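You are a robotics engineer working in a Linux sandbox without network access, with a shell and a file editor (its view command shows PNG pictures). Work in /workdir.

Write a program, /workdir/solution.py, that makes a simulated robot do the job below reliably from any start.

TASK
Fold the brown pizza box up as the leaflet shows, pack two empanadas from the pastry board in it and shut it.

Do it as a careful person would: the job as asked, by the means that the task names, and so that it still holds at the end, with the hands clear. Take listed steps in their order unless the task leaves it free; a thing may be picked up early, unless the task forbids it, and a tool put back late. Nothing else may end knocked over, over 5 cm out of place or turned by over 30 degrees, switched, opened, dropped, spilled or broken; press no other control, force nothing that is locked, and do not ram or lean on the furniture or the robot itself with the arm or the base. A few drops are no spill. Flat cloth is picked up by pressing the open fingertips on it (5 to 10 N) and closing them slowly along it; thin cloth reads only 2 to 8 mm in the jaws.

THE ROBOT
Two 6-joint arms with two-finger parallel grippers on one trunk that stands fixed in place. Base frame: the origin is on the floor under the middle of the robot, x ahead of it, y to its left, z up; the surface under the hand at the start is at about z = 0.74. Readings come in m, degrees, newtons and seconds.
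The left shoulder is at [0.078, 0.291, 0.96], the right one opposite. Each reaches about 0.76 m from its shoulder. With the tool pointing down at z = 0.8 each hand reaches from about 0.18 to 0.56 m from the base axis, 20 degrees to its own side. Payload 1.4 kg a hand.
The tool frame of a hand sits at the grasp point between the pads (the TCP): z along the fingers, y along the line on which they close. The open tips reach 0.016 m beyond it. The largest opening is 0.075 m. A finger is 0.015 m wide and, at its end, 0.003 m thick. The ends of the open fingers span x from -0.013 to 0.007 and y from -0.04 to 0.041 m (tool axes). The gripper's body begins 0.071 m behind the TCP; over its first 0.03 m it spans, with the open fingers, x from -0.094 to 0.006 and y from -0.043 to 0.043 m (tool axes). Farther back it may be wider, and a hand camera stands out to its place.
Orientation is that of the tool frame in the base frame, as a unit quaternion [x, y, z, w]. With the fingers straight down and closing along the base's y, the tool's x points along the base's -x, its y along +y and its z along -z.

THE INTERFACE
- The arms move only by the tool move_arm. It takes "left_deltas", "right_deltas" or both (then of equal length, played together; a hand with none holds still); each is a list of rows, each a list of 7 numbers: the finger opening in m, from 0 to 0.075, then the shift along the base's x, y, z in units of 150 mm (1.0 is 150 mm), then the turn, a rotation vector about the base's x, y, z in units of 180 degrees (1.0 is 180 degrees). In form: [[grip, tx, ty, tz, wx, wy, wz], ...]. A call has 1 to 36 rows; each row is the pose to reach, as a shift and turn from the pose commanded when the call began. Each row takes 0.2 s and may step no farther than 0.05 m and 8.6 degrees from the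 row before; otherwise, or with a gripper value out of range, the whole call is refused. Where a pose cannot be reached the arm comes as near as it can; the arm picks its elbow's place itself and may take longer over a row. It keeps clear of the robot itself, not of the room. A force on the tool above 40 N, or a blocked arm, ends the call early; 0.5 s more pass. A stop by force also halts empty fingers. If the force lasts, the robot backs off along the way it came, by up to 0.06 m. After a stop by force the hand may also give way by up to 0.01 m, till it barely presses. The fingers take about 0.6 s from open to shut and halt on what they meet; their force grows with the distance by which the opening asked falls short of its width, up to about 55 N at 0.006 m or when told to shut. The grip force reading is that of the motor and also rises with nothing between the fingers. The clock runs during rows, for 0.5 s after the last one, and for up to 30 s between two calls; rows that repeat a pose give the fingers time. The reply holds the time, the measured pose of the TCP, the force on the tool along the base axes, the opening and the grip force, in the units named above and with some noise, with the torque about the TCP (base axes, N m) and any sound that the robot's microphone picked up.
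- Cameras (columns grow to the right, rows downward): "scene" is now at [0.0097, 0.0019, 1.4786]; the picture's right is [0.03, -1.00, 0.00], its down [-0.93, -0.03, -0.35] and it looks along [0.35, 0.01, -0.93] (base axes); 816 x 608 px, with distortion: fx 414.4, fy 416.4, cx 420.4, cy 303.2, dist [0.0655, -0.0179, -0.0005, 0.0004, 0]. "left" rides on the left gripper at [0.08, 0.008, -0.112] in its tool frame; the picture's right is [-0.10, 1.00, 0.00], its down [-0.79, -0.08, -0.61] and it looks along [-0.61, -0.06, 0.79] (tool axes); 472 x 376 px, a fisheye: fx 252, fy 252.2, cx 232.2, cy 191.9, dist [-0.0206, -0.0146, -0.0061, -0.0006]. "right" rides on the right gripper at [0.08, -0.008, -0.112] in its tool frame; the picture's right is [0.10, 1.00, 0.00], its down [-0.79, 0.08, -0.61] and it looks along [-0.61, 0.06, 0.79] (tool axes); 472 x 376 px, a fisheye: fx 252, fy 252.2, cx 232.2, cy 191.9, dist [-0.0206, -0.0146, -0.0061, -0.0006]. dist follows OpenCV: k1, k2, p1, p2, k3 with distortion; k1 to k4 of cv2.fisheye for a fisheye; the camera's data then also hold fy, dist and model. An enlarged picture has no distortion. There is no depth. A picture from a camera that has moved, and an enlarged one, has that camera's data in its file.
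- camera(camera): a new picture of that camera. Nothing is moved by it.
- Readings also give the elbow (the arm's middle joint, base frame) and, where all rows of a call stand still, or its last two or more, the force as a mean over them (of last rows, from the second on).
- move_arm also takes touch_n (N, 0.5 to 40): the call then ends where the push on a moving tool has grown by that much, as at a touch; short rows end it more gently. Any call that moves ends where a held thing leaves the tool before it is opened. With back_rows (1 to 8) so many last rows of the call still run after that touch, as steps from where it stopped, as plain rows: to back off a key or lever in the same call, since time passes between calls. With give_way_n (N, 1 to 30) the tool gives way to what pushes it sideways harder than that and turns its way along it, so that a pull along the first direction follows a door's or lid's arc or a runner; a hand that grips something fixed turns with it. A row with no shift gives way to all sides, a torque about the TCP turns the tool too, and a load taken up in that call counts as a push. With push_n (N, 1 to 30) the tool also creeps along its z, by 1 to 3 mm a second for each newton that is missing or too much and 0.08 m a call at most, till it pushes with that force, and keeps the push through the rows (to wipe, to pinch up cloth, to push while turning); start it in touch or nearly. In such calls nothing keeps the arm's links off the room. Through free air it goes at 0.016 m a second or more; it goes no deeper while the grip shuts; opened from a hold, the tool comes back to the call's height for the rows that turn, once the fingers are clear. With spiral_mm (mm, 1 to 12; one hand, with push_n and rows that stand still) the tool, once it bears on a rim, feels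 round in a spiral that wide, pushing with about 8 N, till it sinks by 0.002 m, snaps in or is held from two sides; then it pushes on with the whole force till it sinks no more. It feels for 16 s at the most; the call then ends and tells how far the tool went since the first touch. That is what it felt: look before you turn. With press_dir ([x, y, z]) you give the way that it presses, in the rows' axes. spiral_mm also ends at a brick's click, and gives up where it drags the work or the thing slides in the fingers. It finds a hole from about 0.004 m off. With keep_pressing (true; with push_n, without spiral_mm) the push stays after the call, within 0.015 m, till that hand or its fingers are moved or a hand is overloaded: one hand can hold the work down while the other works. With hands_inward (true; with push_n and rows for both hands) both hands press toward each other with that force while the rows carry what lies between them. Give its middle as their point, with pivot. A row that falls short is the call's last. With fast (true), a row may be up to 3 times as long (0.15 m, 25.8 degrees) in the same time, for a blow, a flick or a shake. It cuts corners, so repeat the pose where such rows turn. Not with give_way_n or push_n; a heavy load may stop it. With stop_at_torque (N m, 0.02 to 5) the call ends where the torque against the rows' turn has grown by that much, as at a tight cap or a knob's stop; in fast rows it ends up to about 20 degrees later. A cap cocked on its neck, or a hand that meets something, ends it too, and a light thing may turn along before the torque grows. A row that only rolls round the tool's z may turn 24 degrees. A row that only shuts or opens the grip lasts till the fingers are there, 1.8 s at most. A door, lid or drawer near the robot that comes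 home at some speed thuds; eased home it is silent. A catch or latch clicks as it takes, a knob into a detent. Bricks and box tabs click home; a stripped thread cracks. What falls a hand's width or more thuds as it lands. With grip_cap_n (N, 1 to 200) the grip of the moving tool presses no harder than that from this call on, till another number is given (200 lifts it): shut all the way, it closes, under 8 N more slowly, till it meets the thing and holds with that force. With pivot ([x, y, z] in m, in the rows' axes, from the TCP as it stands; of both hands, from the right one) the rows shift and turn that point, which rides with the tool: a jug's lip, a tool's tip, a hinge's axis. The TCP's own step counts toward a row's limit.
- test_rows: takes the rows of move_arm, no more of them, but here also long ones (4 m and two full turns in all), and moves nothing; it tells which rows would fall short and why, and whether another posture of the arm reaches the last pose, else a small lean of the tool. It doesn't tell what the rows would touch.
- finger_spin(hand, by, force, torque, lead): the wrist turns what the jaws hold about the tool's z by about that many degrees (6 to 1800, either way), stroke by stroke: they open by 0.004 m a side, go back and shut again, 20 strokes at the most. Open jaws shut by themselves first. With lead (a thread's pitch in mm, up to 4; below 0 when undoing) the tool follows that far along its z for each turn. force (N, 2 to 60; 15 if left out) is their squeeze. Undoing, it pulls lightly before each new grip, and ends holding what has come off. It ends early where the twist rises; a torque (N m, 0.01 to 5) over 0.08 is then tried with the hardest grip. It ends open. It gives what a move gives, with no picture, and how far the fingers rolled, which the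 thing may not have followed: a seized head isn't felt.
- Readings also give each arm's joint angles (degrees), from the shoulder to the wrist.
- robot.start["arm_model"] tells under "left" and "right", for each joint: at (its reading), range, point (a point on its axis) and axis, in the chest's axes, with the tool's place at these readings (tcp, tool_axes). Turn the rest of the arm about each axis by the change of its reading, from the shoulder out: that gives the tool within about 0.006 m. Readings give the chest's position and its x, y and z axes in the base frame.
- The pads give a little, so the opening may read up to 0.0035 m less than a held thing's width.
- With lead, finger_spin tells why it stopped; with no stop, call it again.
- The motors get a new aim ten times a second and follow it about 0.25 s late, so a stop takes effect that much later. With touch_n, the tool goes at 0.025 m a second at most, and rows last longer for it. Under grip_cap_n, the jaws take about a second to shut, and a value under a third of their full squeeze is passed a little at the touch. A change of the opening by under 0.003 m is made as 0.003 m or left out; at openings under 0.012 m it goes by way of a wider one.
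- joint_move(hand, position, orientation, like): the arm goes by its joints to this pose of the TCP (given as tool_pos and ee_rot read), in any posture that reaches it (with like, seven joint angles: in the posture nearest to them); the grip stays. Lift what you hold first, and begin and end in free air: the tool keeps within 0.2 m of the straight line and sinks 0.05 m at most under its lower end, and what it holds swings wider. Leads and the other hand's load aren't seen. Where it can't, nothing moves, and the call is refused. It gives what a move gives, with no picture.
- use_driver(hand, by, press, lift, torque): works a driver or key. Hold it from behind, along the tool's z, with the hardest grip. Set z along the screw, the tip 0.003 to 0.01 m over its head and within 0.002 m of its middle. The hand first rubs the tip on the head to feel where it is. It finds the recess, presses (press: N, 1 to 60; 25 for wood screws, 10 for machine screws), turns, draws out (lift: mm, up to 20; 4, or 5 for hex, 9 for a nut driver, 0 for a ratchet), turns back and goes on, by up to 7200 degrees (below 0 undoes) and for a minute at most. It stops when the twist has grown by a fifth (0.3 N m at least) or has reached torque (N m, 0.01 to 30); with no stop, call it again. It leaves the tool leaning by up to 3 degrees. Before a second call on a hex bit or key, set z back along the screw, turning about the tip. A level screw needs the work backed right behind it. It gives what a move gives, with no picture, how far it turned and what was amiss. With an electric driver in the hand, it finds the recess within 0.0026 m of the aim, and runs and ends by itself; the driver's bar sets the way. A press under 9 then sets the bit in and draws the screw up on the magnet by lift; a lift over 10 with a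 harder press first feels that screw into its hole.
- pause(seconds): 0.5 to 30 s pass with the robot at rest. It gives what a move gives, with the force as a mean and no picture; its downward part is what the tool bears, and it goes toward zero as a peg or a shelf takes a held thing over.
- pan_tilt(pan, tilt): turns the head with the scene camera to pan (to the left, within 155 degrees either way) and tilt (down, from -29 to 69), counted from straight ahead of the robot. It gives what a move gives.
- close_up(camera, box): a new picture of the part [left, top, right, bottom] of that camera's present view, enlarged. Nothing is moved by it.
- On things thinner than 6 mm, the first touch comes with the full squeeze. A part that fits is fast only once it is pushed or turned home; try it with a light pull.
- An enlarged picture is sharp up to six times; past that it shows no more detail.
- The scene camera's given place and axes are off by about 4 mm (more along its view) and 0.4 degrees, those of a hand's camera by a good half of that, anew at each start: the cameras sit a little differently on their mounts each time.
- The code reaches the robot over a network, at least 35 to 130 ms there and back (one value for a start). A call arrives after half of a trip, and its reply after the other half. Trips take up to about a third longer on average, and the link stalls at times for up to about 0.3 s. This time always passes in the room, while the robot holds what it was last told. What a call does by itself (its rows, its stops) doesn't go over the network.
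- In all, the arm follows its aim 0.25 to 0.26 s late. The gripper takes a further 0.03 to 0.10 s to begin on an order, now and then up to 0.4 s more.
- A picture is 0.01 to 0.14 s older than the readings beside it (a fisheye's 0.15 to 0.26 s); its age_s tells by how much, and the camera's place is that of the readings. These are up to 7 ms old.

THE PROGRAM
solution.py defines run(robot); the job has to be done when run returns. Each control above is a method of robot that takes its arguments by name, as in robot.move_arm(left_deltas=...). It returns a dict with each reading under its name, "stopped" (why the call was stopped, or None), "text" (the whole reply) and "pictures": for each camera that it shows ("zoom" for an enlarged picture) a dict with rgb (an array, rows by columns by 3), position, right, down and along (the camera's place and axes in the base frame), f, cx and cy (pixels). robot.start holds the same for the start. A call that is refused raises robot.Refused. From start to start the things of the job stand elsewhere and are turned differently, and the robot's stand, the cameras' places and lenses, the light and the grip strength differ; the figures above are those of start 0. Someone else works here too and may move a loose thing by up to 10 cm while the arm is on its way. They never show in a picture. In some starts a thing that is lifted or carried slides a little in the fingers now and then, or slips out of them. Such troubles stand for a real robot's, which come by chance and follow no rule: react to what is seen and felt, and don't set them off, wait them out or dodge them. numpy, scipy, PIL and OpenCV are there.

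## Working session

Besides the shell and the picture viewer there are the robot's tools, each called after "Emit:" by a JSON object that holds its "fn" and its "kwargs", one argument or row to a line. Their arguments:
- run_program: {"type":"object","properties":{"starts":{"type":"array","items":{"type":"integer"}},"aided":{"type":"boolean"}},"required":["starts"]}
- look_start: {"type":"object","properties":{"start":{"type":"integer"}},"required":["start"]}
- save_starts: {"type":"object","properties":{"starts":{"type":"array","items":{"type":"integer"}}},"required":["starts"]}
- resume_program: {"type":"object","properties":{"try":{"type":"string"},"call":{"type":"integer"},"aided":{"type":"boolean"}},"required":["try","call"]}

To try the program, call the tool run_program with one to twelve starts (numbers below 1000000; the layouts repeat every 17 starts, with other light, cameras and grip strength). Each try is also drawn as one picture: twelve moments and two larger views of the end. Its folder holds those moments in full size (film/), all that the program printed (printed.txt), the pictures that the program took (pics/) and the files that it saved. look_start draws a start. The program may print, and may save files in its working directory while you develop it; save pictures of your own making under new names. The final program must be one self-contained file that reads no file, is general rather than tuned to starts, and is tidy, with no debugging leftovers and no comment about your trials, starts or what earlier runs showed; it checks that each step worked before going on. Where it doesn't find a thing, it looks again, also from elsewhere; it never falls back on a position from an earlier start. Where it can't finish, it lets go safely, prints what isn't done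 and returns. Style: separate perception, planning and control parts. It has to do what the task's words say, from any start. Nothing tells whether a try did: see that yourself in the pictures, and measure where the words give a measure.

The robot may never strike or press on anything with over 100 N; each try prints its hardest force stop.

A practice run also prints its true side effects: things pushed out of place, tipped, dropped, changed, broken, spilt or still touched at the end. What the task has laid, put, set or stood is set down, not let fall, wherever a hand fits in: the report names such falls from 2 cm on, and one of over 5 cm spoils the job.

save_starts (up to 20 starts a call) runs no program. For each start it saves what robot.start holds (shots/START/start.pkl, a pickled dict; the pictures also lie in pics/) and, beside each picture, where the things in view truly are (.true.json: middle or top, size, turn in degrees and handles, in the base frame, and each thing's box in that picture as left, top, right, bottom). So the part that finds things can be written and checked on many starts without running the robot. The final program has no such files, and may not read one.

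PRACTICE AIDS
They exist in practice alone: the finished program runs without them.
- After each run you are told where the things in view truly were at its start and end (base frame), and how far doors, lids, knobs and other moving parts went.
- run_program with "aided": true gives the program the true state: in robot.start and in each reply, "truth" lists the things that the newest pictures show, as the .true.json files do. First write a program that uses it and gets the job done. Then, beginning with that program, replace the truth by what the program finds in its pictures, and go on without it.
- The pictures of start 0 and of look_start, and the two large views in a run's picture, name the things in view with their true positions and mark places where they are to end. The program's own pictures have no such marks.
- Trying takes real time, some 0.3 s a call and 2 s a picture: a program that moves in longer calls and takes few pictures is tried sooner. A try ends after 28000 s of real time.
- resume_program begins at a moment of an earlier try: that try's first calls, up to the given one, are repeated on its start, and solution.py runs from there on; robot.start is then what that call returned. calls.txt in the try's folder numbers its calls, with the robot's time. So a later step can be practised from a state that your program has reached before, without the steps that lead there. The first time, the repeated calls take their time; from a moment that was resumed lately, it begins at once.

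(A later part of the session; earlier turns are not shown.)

```bash
cd /workdir && cat dev/lg.py | head -30; python3 dev/lg.py 084_start51 660 835 | cut -c1-190
```

```text
import sys,re,glob
# lg.py RUNPATTERN [from to] : overview (no range) or detail
for f in sorted(glob.glob(f'/workdir/runs/{sys.argv[1]}/log.txt')):
    print('==',f.split('/')[3]); lo,hi=(int(sys.argv[2]),int(sys.argv[3])) if len(sys.argv)>3 else (None,None); cur=''
    for l in open(f):
        l=re.sub(r' +',' ',l.rstrip()).replace('[ ','[').replace(' ]',']').replace('. ',' ').replace('.]',']'); w=l.split(' ')
        if not w[0].isdigit():
            if lo is None and 'Error' in l: print(l[:160])
            continue
        if lo is not None:
            if lo<=int(w[0])<=hi and w[2] not in('cpu',): print(w[0],' '.join(w[2:])[:190].replace(' tip ',' ').replace('goal','>'))
            continue
        if w[2]=='STEP':
            print(cur) if cur else None; cur=w[0]+' '+' '.join(w[3:]).split(' box [')[0].replace('the ','')[:22]+':'
        elif w[2]=='strokes': cur+=' '+'+'.join(m[0]+m[1][0].upper() for m in re.findall(r'(\w+)\((left|right)',l))
        elif w[2] in('LOOK','GLANCE') and ':' in l: cur+=' '+' '.join(re.findall(r'\w+:-?\d+/[-?\d]+!?',l))+';'
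        elif w[2]=='SETBACK': cur+=f' SB@{w[0]}('+l[-42:]+')'
        elif w[2]=='relocation': cur+=f' RELOC@{w[0]}'+re.findall(r'\) (\[.*?\]) spare',l)[0]
        elif w[2] in('STOP','CRASH','END','lost','GAVE'): cur+=f' {w[2]}@{w[0]}'+(' '+' '.join(w[3:])[:110] if w[2]=='END' else '')
    if cur: print(cur)
== 084_start51
660 FrontWall r [3.7 -78.6 79.2] > [0 -83 79] F [0 2 -1] R12 o0 FFE=90 W=85 IW=6 WT=8 |324,200,25
662 FrontWall r [0.8 -68 77.9] > [0 -68 81] F [0 3 -1] R14 o0 W=91 IW=8 WT=10 |324,200,25
664 FrontWall r [0.1 -68.3 74.6] > [0 -66 72] F [0 3 -2] R7 o20 IW=13 NFE=90 WT=24 |324,200,25
666 FrontWall r [2.2 -63 61.5] > [0 -68 63] F [0 1 -4] R6 o40 WT=54 |324,201,25
668 FrontWall r [2 -65.2 55.2] > [0 -71 57] F [0 -1 -4] R7 o46 IW=13 WT=65 |324,200,25
670 FrontWall r [1.2 -67.6 50.3] > [0 -70 51] F [0 1 -4] R6 o52 IW=15 NFE=90 WT=71 |324,200,25
672 FrontWall r [0.3 -67.4 43.4] > [0 -68 43] F [0 1 -5] R8 o52 W=90 IW=26 WT=74 |324,200,25
674 FrontWall r [0.1 -66.6 29.6] > [0 -66 33] F [0 -1 -5] R8 o45 FBE=67 W=91 WT=98 |324,200,25
676 FrontWall r [1.6 -67.3 18] > [0 -68 14] F [0 -4 -1] R8 o26 IW=56 |324,200,25
678 FrontWall r [1.4 -67.2 17.8] > [0 -73 14] F [0 -2 1] R10 o19 W=89 IW=64 WT=94 |324,200,25
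680 FrontWall r [0.9 -67.9 18.3] > [0 -73 14] F [0 -2 1] R12 o15 IW=86 WT=80 |324,200,25
682 FrontWall r [2.7 -71.5 20.9] > [0 -74 15] F [0 -2 -3] R12 o9 FBE=66 W=91 IW=109 WT=71 |324,200,25
684 FrontWall r [3.2 -72.4 22.8] > [0 -75 15] F [0 -2 -12] R18 o11 IW=105 WT=75 |324,200,25
686 TEXT heard: click, click
686 FrontWall r [3.3 -72.7 24.2] > [0 -76 16] F [0 -2 -18] R25 o12 IW=100 WT=80 |324,200,25
688 FrontWall r [2.2 -72.1 19.9] > [0 -73 14] F [0 -2 0] R13 o8 W=90 IW=110 WT=71 |324,200,25
690 FrontWall r [1.7 -72.1 19] > [0 -73 14] F [0 0 0] R7 o35 IW=108 WT=70 |324,200,25
692 FrontWall r [-0.2 -69.2 59.3] > [0 -72 60] F [0 0 0] R12 o0 |324,200,25
698 FrontWall r [-4.8 -75.4 49.9] > [0 -72 47] F [0 0 -15] R22 o0 |324,200,25
700 FrontWall r [-0.8 -73.5 87.3] > [0 -72 85] F [0 0 0] R4 o0 |324,200,25
707 LOOK [323.2 205.2 25] W:54/? WT:51/? IW:68/? err[-1.8 5.2 0]
707 STEP fold the front wall over and click its tabs in box [323.2 205.2 25] FBE=88 FFE=88 FS=90 W=54 IW=68 NBE=88 NFE=88 NS=90 WT=51 TRUE FBE=70 FFE=88 FS=89 W=52 IW=62 NBE=88 NFE=89 NS=90 
707 strokes (FrontWall(right, 180, [-25 0]), Hold(left, 180, [15 10]))
710 GLANCE LEFT [319.2 205 25] err[-5.8 5 0]
712 Hold l [8.9 50.1 3.5] > [0 50 3] F [0 0 -22] R27 o0 FBE=70 FFE=88 FS=84 W=52 IW=61 NFE=89 WT=53 |325,200,25
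715 GLANCE RIGHT [324.5 204.2 24.5] err[-0.5 4.2 -0.5]
717 FrontWall r [-1.2 -119.5 24.6] > [0 -118 25] F [0 0 0] R3 o0 |325,200,25
719 FrontWall r [2 -79.7 38.2] > [0 -82 33] F [0 3 0] R14 o0 FFE=106 W=89 IW=55 NFE=90 WT=45 |325,200,25
721 FrontWall r [-2.9 -60.8 55] > [0 -64 61] F [0 2 -2] R12 o20 FFE=88 W=52 IW=57 WT=50 |325,200,25
723 FrontWall r [-9.6 -66.1 50.4] > [0 -68 63] F [0 1 -4] R13 o41 W=48 IW=58 WT=51 |325,200,25
725 FrontWall r [-11.1 -78.5 44.2] > [0 -71 57] F [0 -1 -4] R10 o44 |325,200,25
727 FrontWall r [-16.1 -78.4 28] > [0 -70 51] F [0 1 -4] R4 o53 |326,200,25
729 FrontWall r [-18.3 -78.4 20.1] > [0 -68 43] F [0 1 -5] R4 o53 |326,200,25
731 FrontWall r [-21 -84.2 6.6] > [0 -66 33] F [0 -1 -5] R3 o46 W=51 |326,200,25
733 FrontWall r [-18.2 -85.1 4.1] > [0 -68 14] F [0 -4 -1] R11 o25 FBE=70 W=59 IW=41 NFE=86 NS=88 WT=34 |326,200,25
735 FrontWall r [-18.5 -83.6 13.3] > [0 -73 14] F [0 -2 1] R13 o15 W=67 IW=25 NFE=84 NS=80 WT=22 |326,200,25
737 FrontWall r [-17.3 -73.9 19.8] > [0 -73 14] F [0 -2 1] R15 o2 FFE=90 W=90 IW=6 NFE=90 WT=-2 |326,200,25
737 SETBACK fold the front wall over and click its tabs in the wall is not between the fingers
746 LOOK [333.5 224.8 25.8] W:58/? WT:94/? IW:73/? err[5.5 -2.2 0.8]
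747 empanadas [(([366.5, -175]), (754.0), 224), (([295.5, -116.5]), (754.0), 246)] TRUE [(([296., -126., 769]), 59), (([372., -180., 769]), 47)]
747 STEP fold the front wall over and click its tabs in box [333.5 224.8 25.8] FBE=88 FFE=88 FS=90 W=58 IW=73 NBE=88 NFE=88 NS=90 WT=94 TRUE FBE=70 FFE=88 FS=83 W=50 IW=24 NBE=88 NFE=89 NS=8
748 LOOK [332.7 225.3 25.8] err[4.7 -1.7 0.8]
749 empanadas [(([366.5, -175]), (754.0), 226), (([296., -115]), (754.0), 248)] TRUE [(([296., -126., 769]), 59), (([372., -180., 769]), 47)]
749 relocation (Tow(left, 90, [-0.5 0]),) [385 90 5] spare 1 serves 11 of 11
752 GLANCE LEFT [320.7 227.6 24] err[-7.3 0.6 -1]
754 Tow l [-80.4 -2.4 25.9] > [-82 0 24] F [0 0 0] R3 o30 FFE=88 W=50 IW=24 NBE=88 WT=17 |328,227,25
756 Tow l [-79.1 -2 25.2] > [-82 0 24] F [0 0 0] R3 o3 NS=89 |326,224,24
758 Tow l [-72.4 -122.1 26.4] > [-74 -125 24] F [0 0 0] R8 o3 |388,93,6
760 Tow l [-72.7 -123.7 84.1] > [-74 -125 85] F [0 0 0] R5 o30 |388,93,6
763 LOOK [386.2 98.8 5.4] err[-1.8 5.8 -0.6]
764 empanadas [(([366.5, -175]), (754.0), 226), (([293., -118]), (754.0), 236)] TRUE [(([296., -126., 769]), 59), (([372., -180., 769]), 47)]
764 strokes (FrontWall(right, 180, [-12 0]), Hold(left, 135, [0 25]))
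767 GLANCE LEFT [385.4 96.9 4.4] err[-2.6 3.9 -1.6]
769 Hold l [2.3 93.3 3.2] > [0 95 3] F [0 0 -22] R23 o0 |388,93,6
772 GLANCE RIGHT [384.7 89.8 5.7] err[-3.3 -3.2 -0.3]
774 FrontWall r [-1.9 -114.9 27.5] > [0 -116 26] F [0 0 0] R3 o0 IW=26 |388,93,6
776 FrontWall r [0.9 -75.9 37.5] > [0 -82 33] F [0 3 0] R13 o0 FFE=89 W=87 IW=32 WT=22 |388,93,6
778 FrontWall r [0.5 -77.7 55.2] > [0 -64 61] F [0 2 -2] R14 o19 BW=6 FFE=92 W=91 NFE=91 |388,93,6 tilt6.0
780 FrontWall r [-0.4 -86.6 54.5] > [0 -68 63] F [0 1 -4] R9 o39 BW=5 FFE=93 NFE=96 |388,93,6 tilt5.0
782 FrontWall r [-0.6 -91.8 49.6] > [0 -71 57] F [0 -1 -4] R9 o46 BW=3 FFE=91 W=90 NFE=90 |388,93,6 tilt3.0
784 FrontWall r [-0.7 -98.7 42.2] > [0 -70 51] F [0 1 -4] R8 o51 FFE=92 W=91 NFE=92 NS=88 |388,93,6
786 FrontWall r [-1.3 -98.6 42.2] > [0 -68 43] F [0 1 -5] R12 o51 NFE=93 |388,93,6
788 FrontWall r [-5 -99.2 29.2] > [0 -66 33] F [0 -1 -5] R8 o48 |388,93,6
790 FrontWall r [-10.1 -105.1 8.6] > [0 -68 14] F [0 -4 -1] R4 o26 FFE=88 W=81 NFE=90 WT=23 |388,93,6
792 FrontWall r [-5.2 -89.6 14.3] > [0 -73 14] F [0 -2 1] R13 o0 W=74 |388,93,6
792 SETBACK fold the front wall over and click its tabs in the wall is not between the fingers
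801 lost ((0.9916038802879695), (1.0)) [-2.2 30.2 -0.3]
803 LOOK [383.8 129.2 5] W:49/? WT:76/? IW:110/? err[-1.2 6.2 -0]
804 empanadas [(([366.5, -176]), (754.0), 224), (([293., -118]), (754.0), 236)] TRUE [(([296., -126., 769]), 59), (([372., -180., 769]), 47)]
804 STEP fold the front wall over and click its tabs in box [383.8 129.2 5] FBE=88 FFE=88 FS=90 W=49 IW=110 NBE=88 NFE=88 NS=90 WT=76 TRUE FBE=70 FFE=88 FS=83 W=52 IW=33 NBE=88 NFE=90 NS=88 
804 strokes (FrontWall(right, 180, [-25 0]), Hold(left, 180, [0 10]))
807 GLANCE LEFT [383.4 127.3 5.5] err[-1.6 4.3 0.5]
809 Hold l [3 93.6 2.1] > [0 95 3] F [0 0 -22] R23 o0 FS=85 W=52 |386,123,5
812 GLANCE RIGHT [383.2 128.7 4.2] err[-2.8 5.7 -0.8]
814 FrontWall r [-0.2 -121.5 23.8] > [0 -121 23] F [0 0 0] R4 o0 IW=33 WT=24 |386,123,5
816 FrontWall r [-1 -81.8 34.8] > [0 -82 33] F [0 3 0] R13 o0 FBE=70 FFE=91 W=91 |386,123,5
818 FrontWall r [-1.8 -86.8 52.8] > [0 -64 61] F [0 2 -2] R14 o20 BW=6 FBE=76 FFE=92 FS=84 NFE=94 |386,124,5 tilt6.0
820 FrontWall r [-2.9 -96.6 49.8] > [0 -68 63] F [0 1 -4] R10 o39 BW=4 FFE=97 NFE=103 |386,123,5 tilt4.0
822 FrontWall r [-3.1 -102.3 43.3] > [0 -71 57] F [0 -1 -4] R6 o47 BW=2 FFE=93 NFE=95 |386,123,5 tilt2.0
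824 FrontWall r [-3 -108.3 39.4] > [0 -70 51] F [0 1 -4] R10 o52 FFE=93 NFE=97 NS=87 |386,123,5
826 FrontWall r [-3.5 -108.1 39.6] > [0 -68 43] F [0 1 -5] R13 o52 |386,123,5
828 FrontWall r [-2.4 -105 36.7] > [0 -66 33] F [0 -1 -5] R17 o47 |386,123,5
830 FrontWall r [-7.5 -108.4 6.1] > [0 -68 14] F [0 -4 -1] R5 o26 FFE=92 NFE=90 WT=32 |386,123,5
832 FrontWall r [-3.7 -95.2 11.6] > [0 -73 14] F [0 -2 1] R9 o0 BW=1 FFE=88 W=83 WT=30 |386,123,5 tilt1.0
832 SETBACK fold the front wall over and click its tabs in the wall is not between the fingers
```

```bash
cd /workdir && cat > dev/lt.py <<'EOF'
import sys,re,glob
for f in sorted(glob.glob(f'/workdir/runs/{sys.argv[1]}/log.txt')):
    ang={}; line=None
    for l in open(f):
        fresh=re.findall(r' (W|WT|IW)=(-?\d+)',l.split('TRUE')[-1])
        for k,v in fresh: ang[k]=v
        if 'strokes (FrontWall' in l: line=[f.split('/')[3][-2:],l.split()[0],re.sub(r'[ .]+',' ',l.split('FrontWall')[1].split(')')[0][12:])]; on=False
        elif line and 'click' in l: line.append('CLICK'+str(l.count('click')))
        elif line and 'FrontWall' in l and 'tip' in l:
            t,g,F=[list(map(float,x.split())) for x in re.findall(r'\[([^\]]*)\]',l)[:3]]
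            on=on or (g[2]==14 and g[1]==-73)
            if on: line.append(f"{t[1]:.0f},{t[2]:.0f}({F[2]:.0f})o{re.findall(r' o(-?[0-9]+)',l)[0]}={ang.get('W')}/{ang.get('WT')}/{ang.get('IW')}")
        elif line and ('LOOK' in l or 'SETBACK' in l): print(' '.join(line), 'SB' if 'SETB' in l else ' '.join(re.findall(r'\w+:-?\d+/[-?\d]+',l))); line=None
EOF
python3 dev/lt.py '08[1-4]*' | cut -c1-400
```

```text
35 491  [-12 0 ] -71,16(1)o9=90/72/108 -71,17(-3)o9=91/76/104 CLICK2 -72,16(-12)o11=91/80/101 -72,16(-18)o13=91/81/99 -74,17(0)o34=89/81/97 -67,62(0)o0=89/81/97 -74,46(-15)o0=89/81/97 -71,89(0)o0=89/81/97 W:88/? WT:74/? IW:102/?
36 509  [-12 0 ] -71,16(1)o9=90/72/108 -70,18(-3)o9=91/76/104 CLICK2 -71,17(-12)o11=91/80/100 -71,17(-18)o13=91/82/98 CLICK1 W:89/? WT:87/? IW:104/?
38 532  [-12 0 ] -71,16(1)o9=90/71/109 -71,17(-3)o10=91/76/105 CLICK2 -72,17(-12)o11=91/80/100 -73,18(-18)o13=91/82/99 -74,14(0)o34=89/82/96 -72,58(0)o0=89/82/96 -72,47(-15)o0=89/84/95 -72,86(0)o0=89/84/95 W:90/? WT:94/? IW:100/?
39 590  [-12 0 ] -73,13(1)o9=90/71/109 -73,15(-3)o9=91/75/105 CLICK2 -72,12(-12)o11=91/80/100 -73,13(-18)o14=91/82/98 CLICK1 W:90/? WT:86/? IW:104/?
41 516  [-25 0 ] -56,47(1)o0=92/65/20 -58,46(-3)o0=90/75/20 -69,44(-12)o0=76/89/22 -70,40(-18)o0=76/88/25 -75,41(0)o34=84/88/23 -67,43(0)o25=89/83/20 -72,47(0)o0=86/78/13 -73,45(-10)o0=85/94/12 -73,42(-17)o0=85/95/10 -73,45(-23)o0=85/95/10 -87,49(0)o30=84/74/11 -68,45(1)o0=91/79/11 -102,36(-3)o0=39/95/12 -131,2(-12)o0=26/92/18 -132,3(-18)o0=25/100/15 -101,20(0)o34=92/56/12 -96,20(0)o23=91/56/12 -9
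41 607  [-25 0 ] -87,10(1)o0=22/46/10 -95,6(-3)o0=6/46/10 -106,5(-12)o0=6/46/10 -106,5(-18)o0=6/46/10 -74,12(0)o35=15/44/8 -76,22(0)o24=15/44/8 -85,22(0)o0=15/44/8 -93,4(-10)o0=15/44/8 -92,5(-17)o0=15/44/8 -93,6(-23)o0=15/44/8 -101,3(0)o30=15/44/8 -88,8(1)o0=13/44/8 -101,4(-3)o0=13/44/8 -107,4(-12)o0=13/44/8 -108,5(-18)o0=13/44/8 -72,11(0)o35=13/44/8 -78,21(0)o24=13/44/8 -86,21(0)o0=13/44/8 -93,4(
41 690  [-25 0 ] -89,9(1)o0=13/56/12 -97,4(-3)o0=1/56/12 -103,5(-12)o0=1/56/12 -102,5(-18)o0=1/56/12 -75,11(0)o35=13/46/10 -78,22(0)o24=13/46/10 -85,22(0)o0=13/46/10 -93,4(-10)o0=13/46/10 -93,5(-17)o0=13/46/10 -93,6(-23)o0=13/46/10 -104,3(0)o30=13/46/10 -88,8(1)o0=13/46/10 -99,4(-3)o0=13/46/10 -105,4(-12)o0=13/46/10 -105,5(-18)o0=13/46/10 -77,11(0)o34=13/44/10 -77,22(0)o24=13/44/10 -86,22(0)o0=13/
41 777  [-25 0 ] -87,8(1)o0=13/56/12 -95,5(-3)o0=3/56/12 -103,5(-12)o0=3/56/12 -103,6(-18)o0=3/56/12 -77,11(0)o34=13/48/11 -78,20(0)o24=13/48/11 -85,23(0)o0=13/48/11 -93,4(-10)o0=13/48/11 -92,6(-17)o0=13/48/11 -94,4(-23)o0=13/48/11 -103,3(0)o30=13/48/11 -91,6(1)o0=13/48/11 -98,4(-3)o0=1/48/11 -106,4(-12)o0=1/48/11 -106,5(-18)o0=1/48/11 -74,12(0)o35=13/44/11 -79,20(0)o24=13/44/11 -85,22(0)o0=13/44/
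41 862  [-25 0 ] -87,8(1)o0=13/54/12 -101,4(-3)o0=13/54/12 -106,4(-12)o0=13/54/12 -106,5(-18)o0=13/54/12 -76,11(0)o35=13/44/8 -78,21(0)o24=13/44/8 -86,21(0)o0=13/44/8 -93,4(-10)o0=13/44/8 -94,4(-17)o0=13/44/8 -94,6(-23)o0=13/44/8 -102,3(0)o30=13/41/8 -87,8(1)o0=13/44/8 -98,4(-3)o0=13/44/8 -105,4(-12)o0=13/44/8 -105,5(-18)o0=13/44/8 -74,11(0)o35=13/44/8 -76,24(0)o24=13/44/8 -84,23(0)o0=13/44/8 -92,
41 949  [-25 0 ] -86,8(1)o1=13/56/12 -95,5(-3)o1=5/56/12 -103,5(-12)o1=5/56/12 -102,6(-18)o0=5/56/12 -73,12(0)o35=13/51/12 -79,21(0)o24=13/51/12 -86,21(0)o0=13/51/12 -93,4(-10)o0=13/51/12 -93,4(-17)o0=13/51/12 -93,6(-23)o0=13/51/12 -102,3(0)o30=13/51/12 -86,9(1)o0=13/51/12 -97,5(-3)o0=3/51/12 -104,4(-12)o0=3/51/12 -105,5(-18)o0=3/51/12 -75,12(0)o35=13/44/11 -77,24(0)o24=13/44/11 -84,23(0)o0=13/44/
41 1034  [-25 0 ] -83,9(1)o0=13/55/12 -98,4(-3)o0=13/55/12 -104,4(-12)o0=13/55/12 -105,5(-18)o0=13/55/12 -77,12(0)o35=13/44/8 -80,21(0)o24=13/44/8 -87,21(0)o0=13/44/8 -96,4(-10)o0=13/44/8 -94,5(-17)o0=13/44/8 -97,4(-23)o0=13/44/8 -98,3(0)o30=1/44/8 -86,6(1)o0=13/44/8 -97,4(-3)o0=13/44/8 -105,4(-12)o0=13/44/8 -105,5(-18)o0=13/44/8 -75,11(0)o35=13/44/8 -77,23(0)o24=13/44/8 -87,22(0)o0=13/44/8 -94,4(
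44 542  [-12 0 ] -73,12(1)o9=90/73/108 -72,14(-3)o9=91/76/104 CLICK2 -73,12(-12)o11=91/80/100 -73,12(-18)o13=91/81/99 CLICK1 W:91/? WT:88/? IW:102/?
45 461  [-12 0 ] -70,16(1)o9=90/71/109 -71,17(-3)o10=91/77/104 CLICK2 -71,18(-12)o11=91/82/98 -71,18(-18)o13=91/89/92 CLICK1 W:90/? WT:90/? IW:104/?
50 492  [-25 0 ] -72,15(1)o9=90/70/110 -71,16(-3)o10=91/75/105 CLICK2 -70,15(-12)o11=91/80/100 -70,15(-18)o13=91/84/97 CLICK1 W:90/? WT:83/? IW:106/?
50 492  [-25 0 ] -74,14(1)o9=90/72/109 -74,17(-3)o9=91/75/106 CLICK2 -74,15(-12)o11=91/81/100 -73,14(-18)o13=91/83/97 -74,14(0)o9=90/83/97 -75,13(0)o34=90/83/96 -72,56(0)o0=90/83/96 -74,46(-15)o0=90/83/96 -72,85(0)o0=89/83/96 W:90/? WT:84/? IW:106/?
51 640  [-25 0 ] -67,18(1)o19=89/94/64 -68,18(1)o15=89/80/86 -72,21(-3)o9=91/71/109 -72,23(-12)o11=91/75/105 CLICK2 -73,24(-18)o12=91/80/100 -72,20(0)o8=90/71/110 -72,19(0)o35=90/70/108 -69,59(0)o0=90/70/108 -75,50(-15)o0=90/70/108 -74,87(0)o0=90/70/108 W:54/? WT:51/? IW:68/?
51 707  [-25 0 ] -84,13(1)o15=67/22/25 -74,20(1)o2=90/-2/6 CLICK1 W:58/? WT:94/? IW:73/?
51 764  [-12 0 ] -90,14(1)o0=74/23/32 CLICK1 W:49/? WT:76/? IW:110/?
51 804  [-25 0 ] -95,12(1)o0=83/30/33 CLICK1 W:50/? WT:98/? IW:100/?
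52 426  [-25 0 ] -74,12(1)o9=90/68/112 -73,18(-3)o9=90/70/110 -72,13(-12)o12=90/75/105 CLICK2 -72,13(-18)o13=90/80/101 -74,12(0)o9=90/78/102 -75,11(0)o34=90/77/102 -70,57(0)o0=90/77/102 -72,48(-15)o0=90/77/102 -72,81(0)o0=90/77/102 W:90/? WT:92/? IW:102/?
53 438  [-12 0 ] -72,19(1)o9=90/71/109 -73,19(-3)o9=91/76/104 CLICK2 -73,19(-12)o11=91/83/98 -74,19(-18)o13=91/90/90 -73,17(0)o9=89/90/90 -73,16(0)o34=89/89/90 -69,62(0)o0=89/89/90 -74,46(-15)o0=89/89/90 -74,86(0)o0=89/89/90 W:88/? WT:91/? IW:102/?
54 484  [-25 0 ] -68,18(1)o14=89/75/94 -71,16(1)o9=89/71/110 -70,20(-3)o9=91/73/107 CLICK2 -72,18(-12)o11=91/81/100 -72,19(-18)o13=91/88/93 -71,16(0)o9=90/80/100 -72,13(0)o34=90/80/98 -71,58(0)o0=90/80/98 -77,46(-15)o0=90/80/98 -72,86(0)o0=90/80/98 W:90/? WT:86/? IW:104/?
55 478  [-12 0 ] -68,21(1)o14=89/79/89 -72,18(1)o9=90/73/107 -71,21(-3)o9=91/75/105 CLICK2 -72,19(-12)o10=91/80/100 -73,19(-18)o12=91/88/93 -72,17(0)o9=90/85/96 -74,16(0)o34=90/84/95 -70,60(0)o0=90/84/95 -73,47(-15)o0=90/84/95 -71,86(0)o0=90/84/95 W:91/? WT:96/? IW:106/?
56 509  [-12 0 ] -70,22(1)o12=90/72/102 -72,18(1)o8=90/72/109 -71,23(-3)o9=91/74/107 CLICK2 -72,19(-12)o11=91/81/100 -72,19(-18)o13=91/88/93 -73,18(0)o9=90/80/100 -74,16(0)o34=90/80/98 -68,60(0)o0=90/80/98 -73,47(-15)o0=90/80/98 -73,85(0)o0=90/80/98 W:90/? WT:86/? IW:104/?
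57 576  [-25 0 ] -70,22(1)o13=90/74/96 -73,19(1)o9=90/72/108 -70,23(-3)o9=91/75/105 CLICK2 -69,20(-12)o11=91/82/99 -69,20(-18)o12=91/88/93 -72,20(0)o9=90/79/102 -73,16(0)o34=90/79/100 -70,59(0)o0=90/79/100 -75,46(-15)o0=90/79/100 -72,85(0)o0=90/79/100 W:91/? WT:78/? IW:113/?
58 467  [-25 0 ] -73,13(1)o9=90/71/109 -73,17(-3)o9=91/75/105 CLICK2 -75,14(-12)o12=91/81/100 -76,15(-18)o14=91/84/97 -73,11(0)o9=90/82/98 -75,10(0)o34=90/82/97 -74,56(0)o0=90/82/97 -105,3(-15)o0=90/82/97 -72,86(0)o0=90/82/97 W:90/? WT:76/? IW:114/?
59 543  [-25 0 ] -72,14(1)o9=90/71/109 -72,17(-3)o9=91/75/106 CLICK2 -73,15(-12)o12=91/80/100 -73,15(-18)o14=91/82/98 -73,14(0)o9=90/82/99 -73,12(0)o34=90/81/98 -72,57(0)o0=90/81/98 -104,3(-15)o0=90/81/98 -72,87(0)o0=90/81/98 W:89/? WT:89/? IW:101/?
60 531  [-25 0 ] -72,13(1)o9=90/71/109 -71,17(-3)o9=91/74/106 CLICK2 -72,15(-12)o11=91/80/100 -73,15(-18)o14=91/83/98 -72,12(0)o9=90/83/98 -73,11(0)o34=90/82/98 -70,59(0)o0=90/82/98 -103,2(-15)o0=90/82/98 -74,79(0)o0=90/82/98 W:90/? WT:81/? IW:109/?
```

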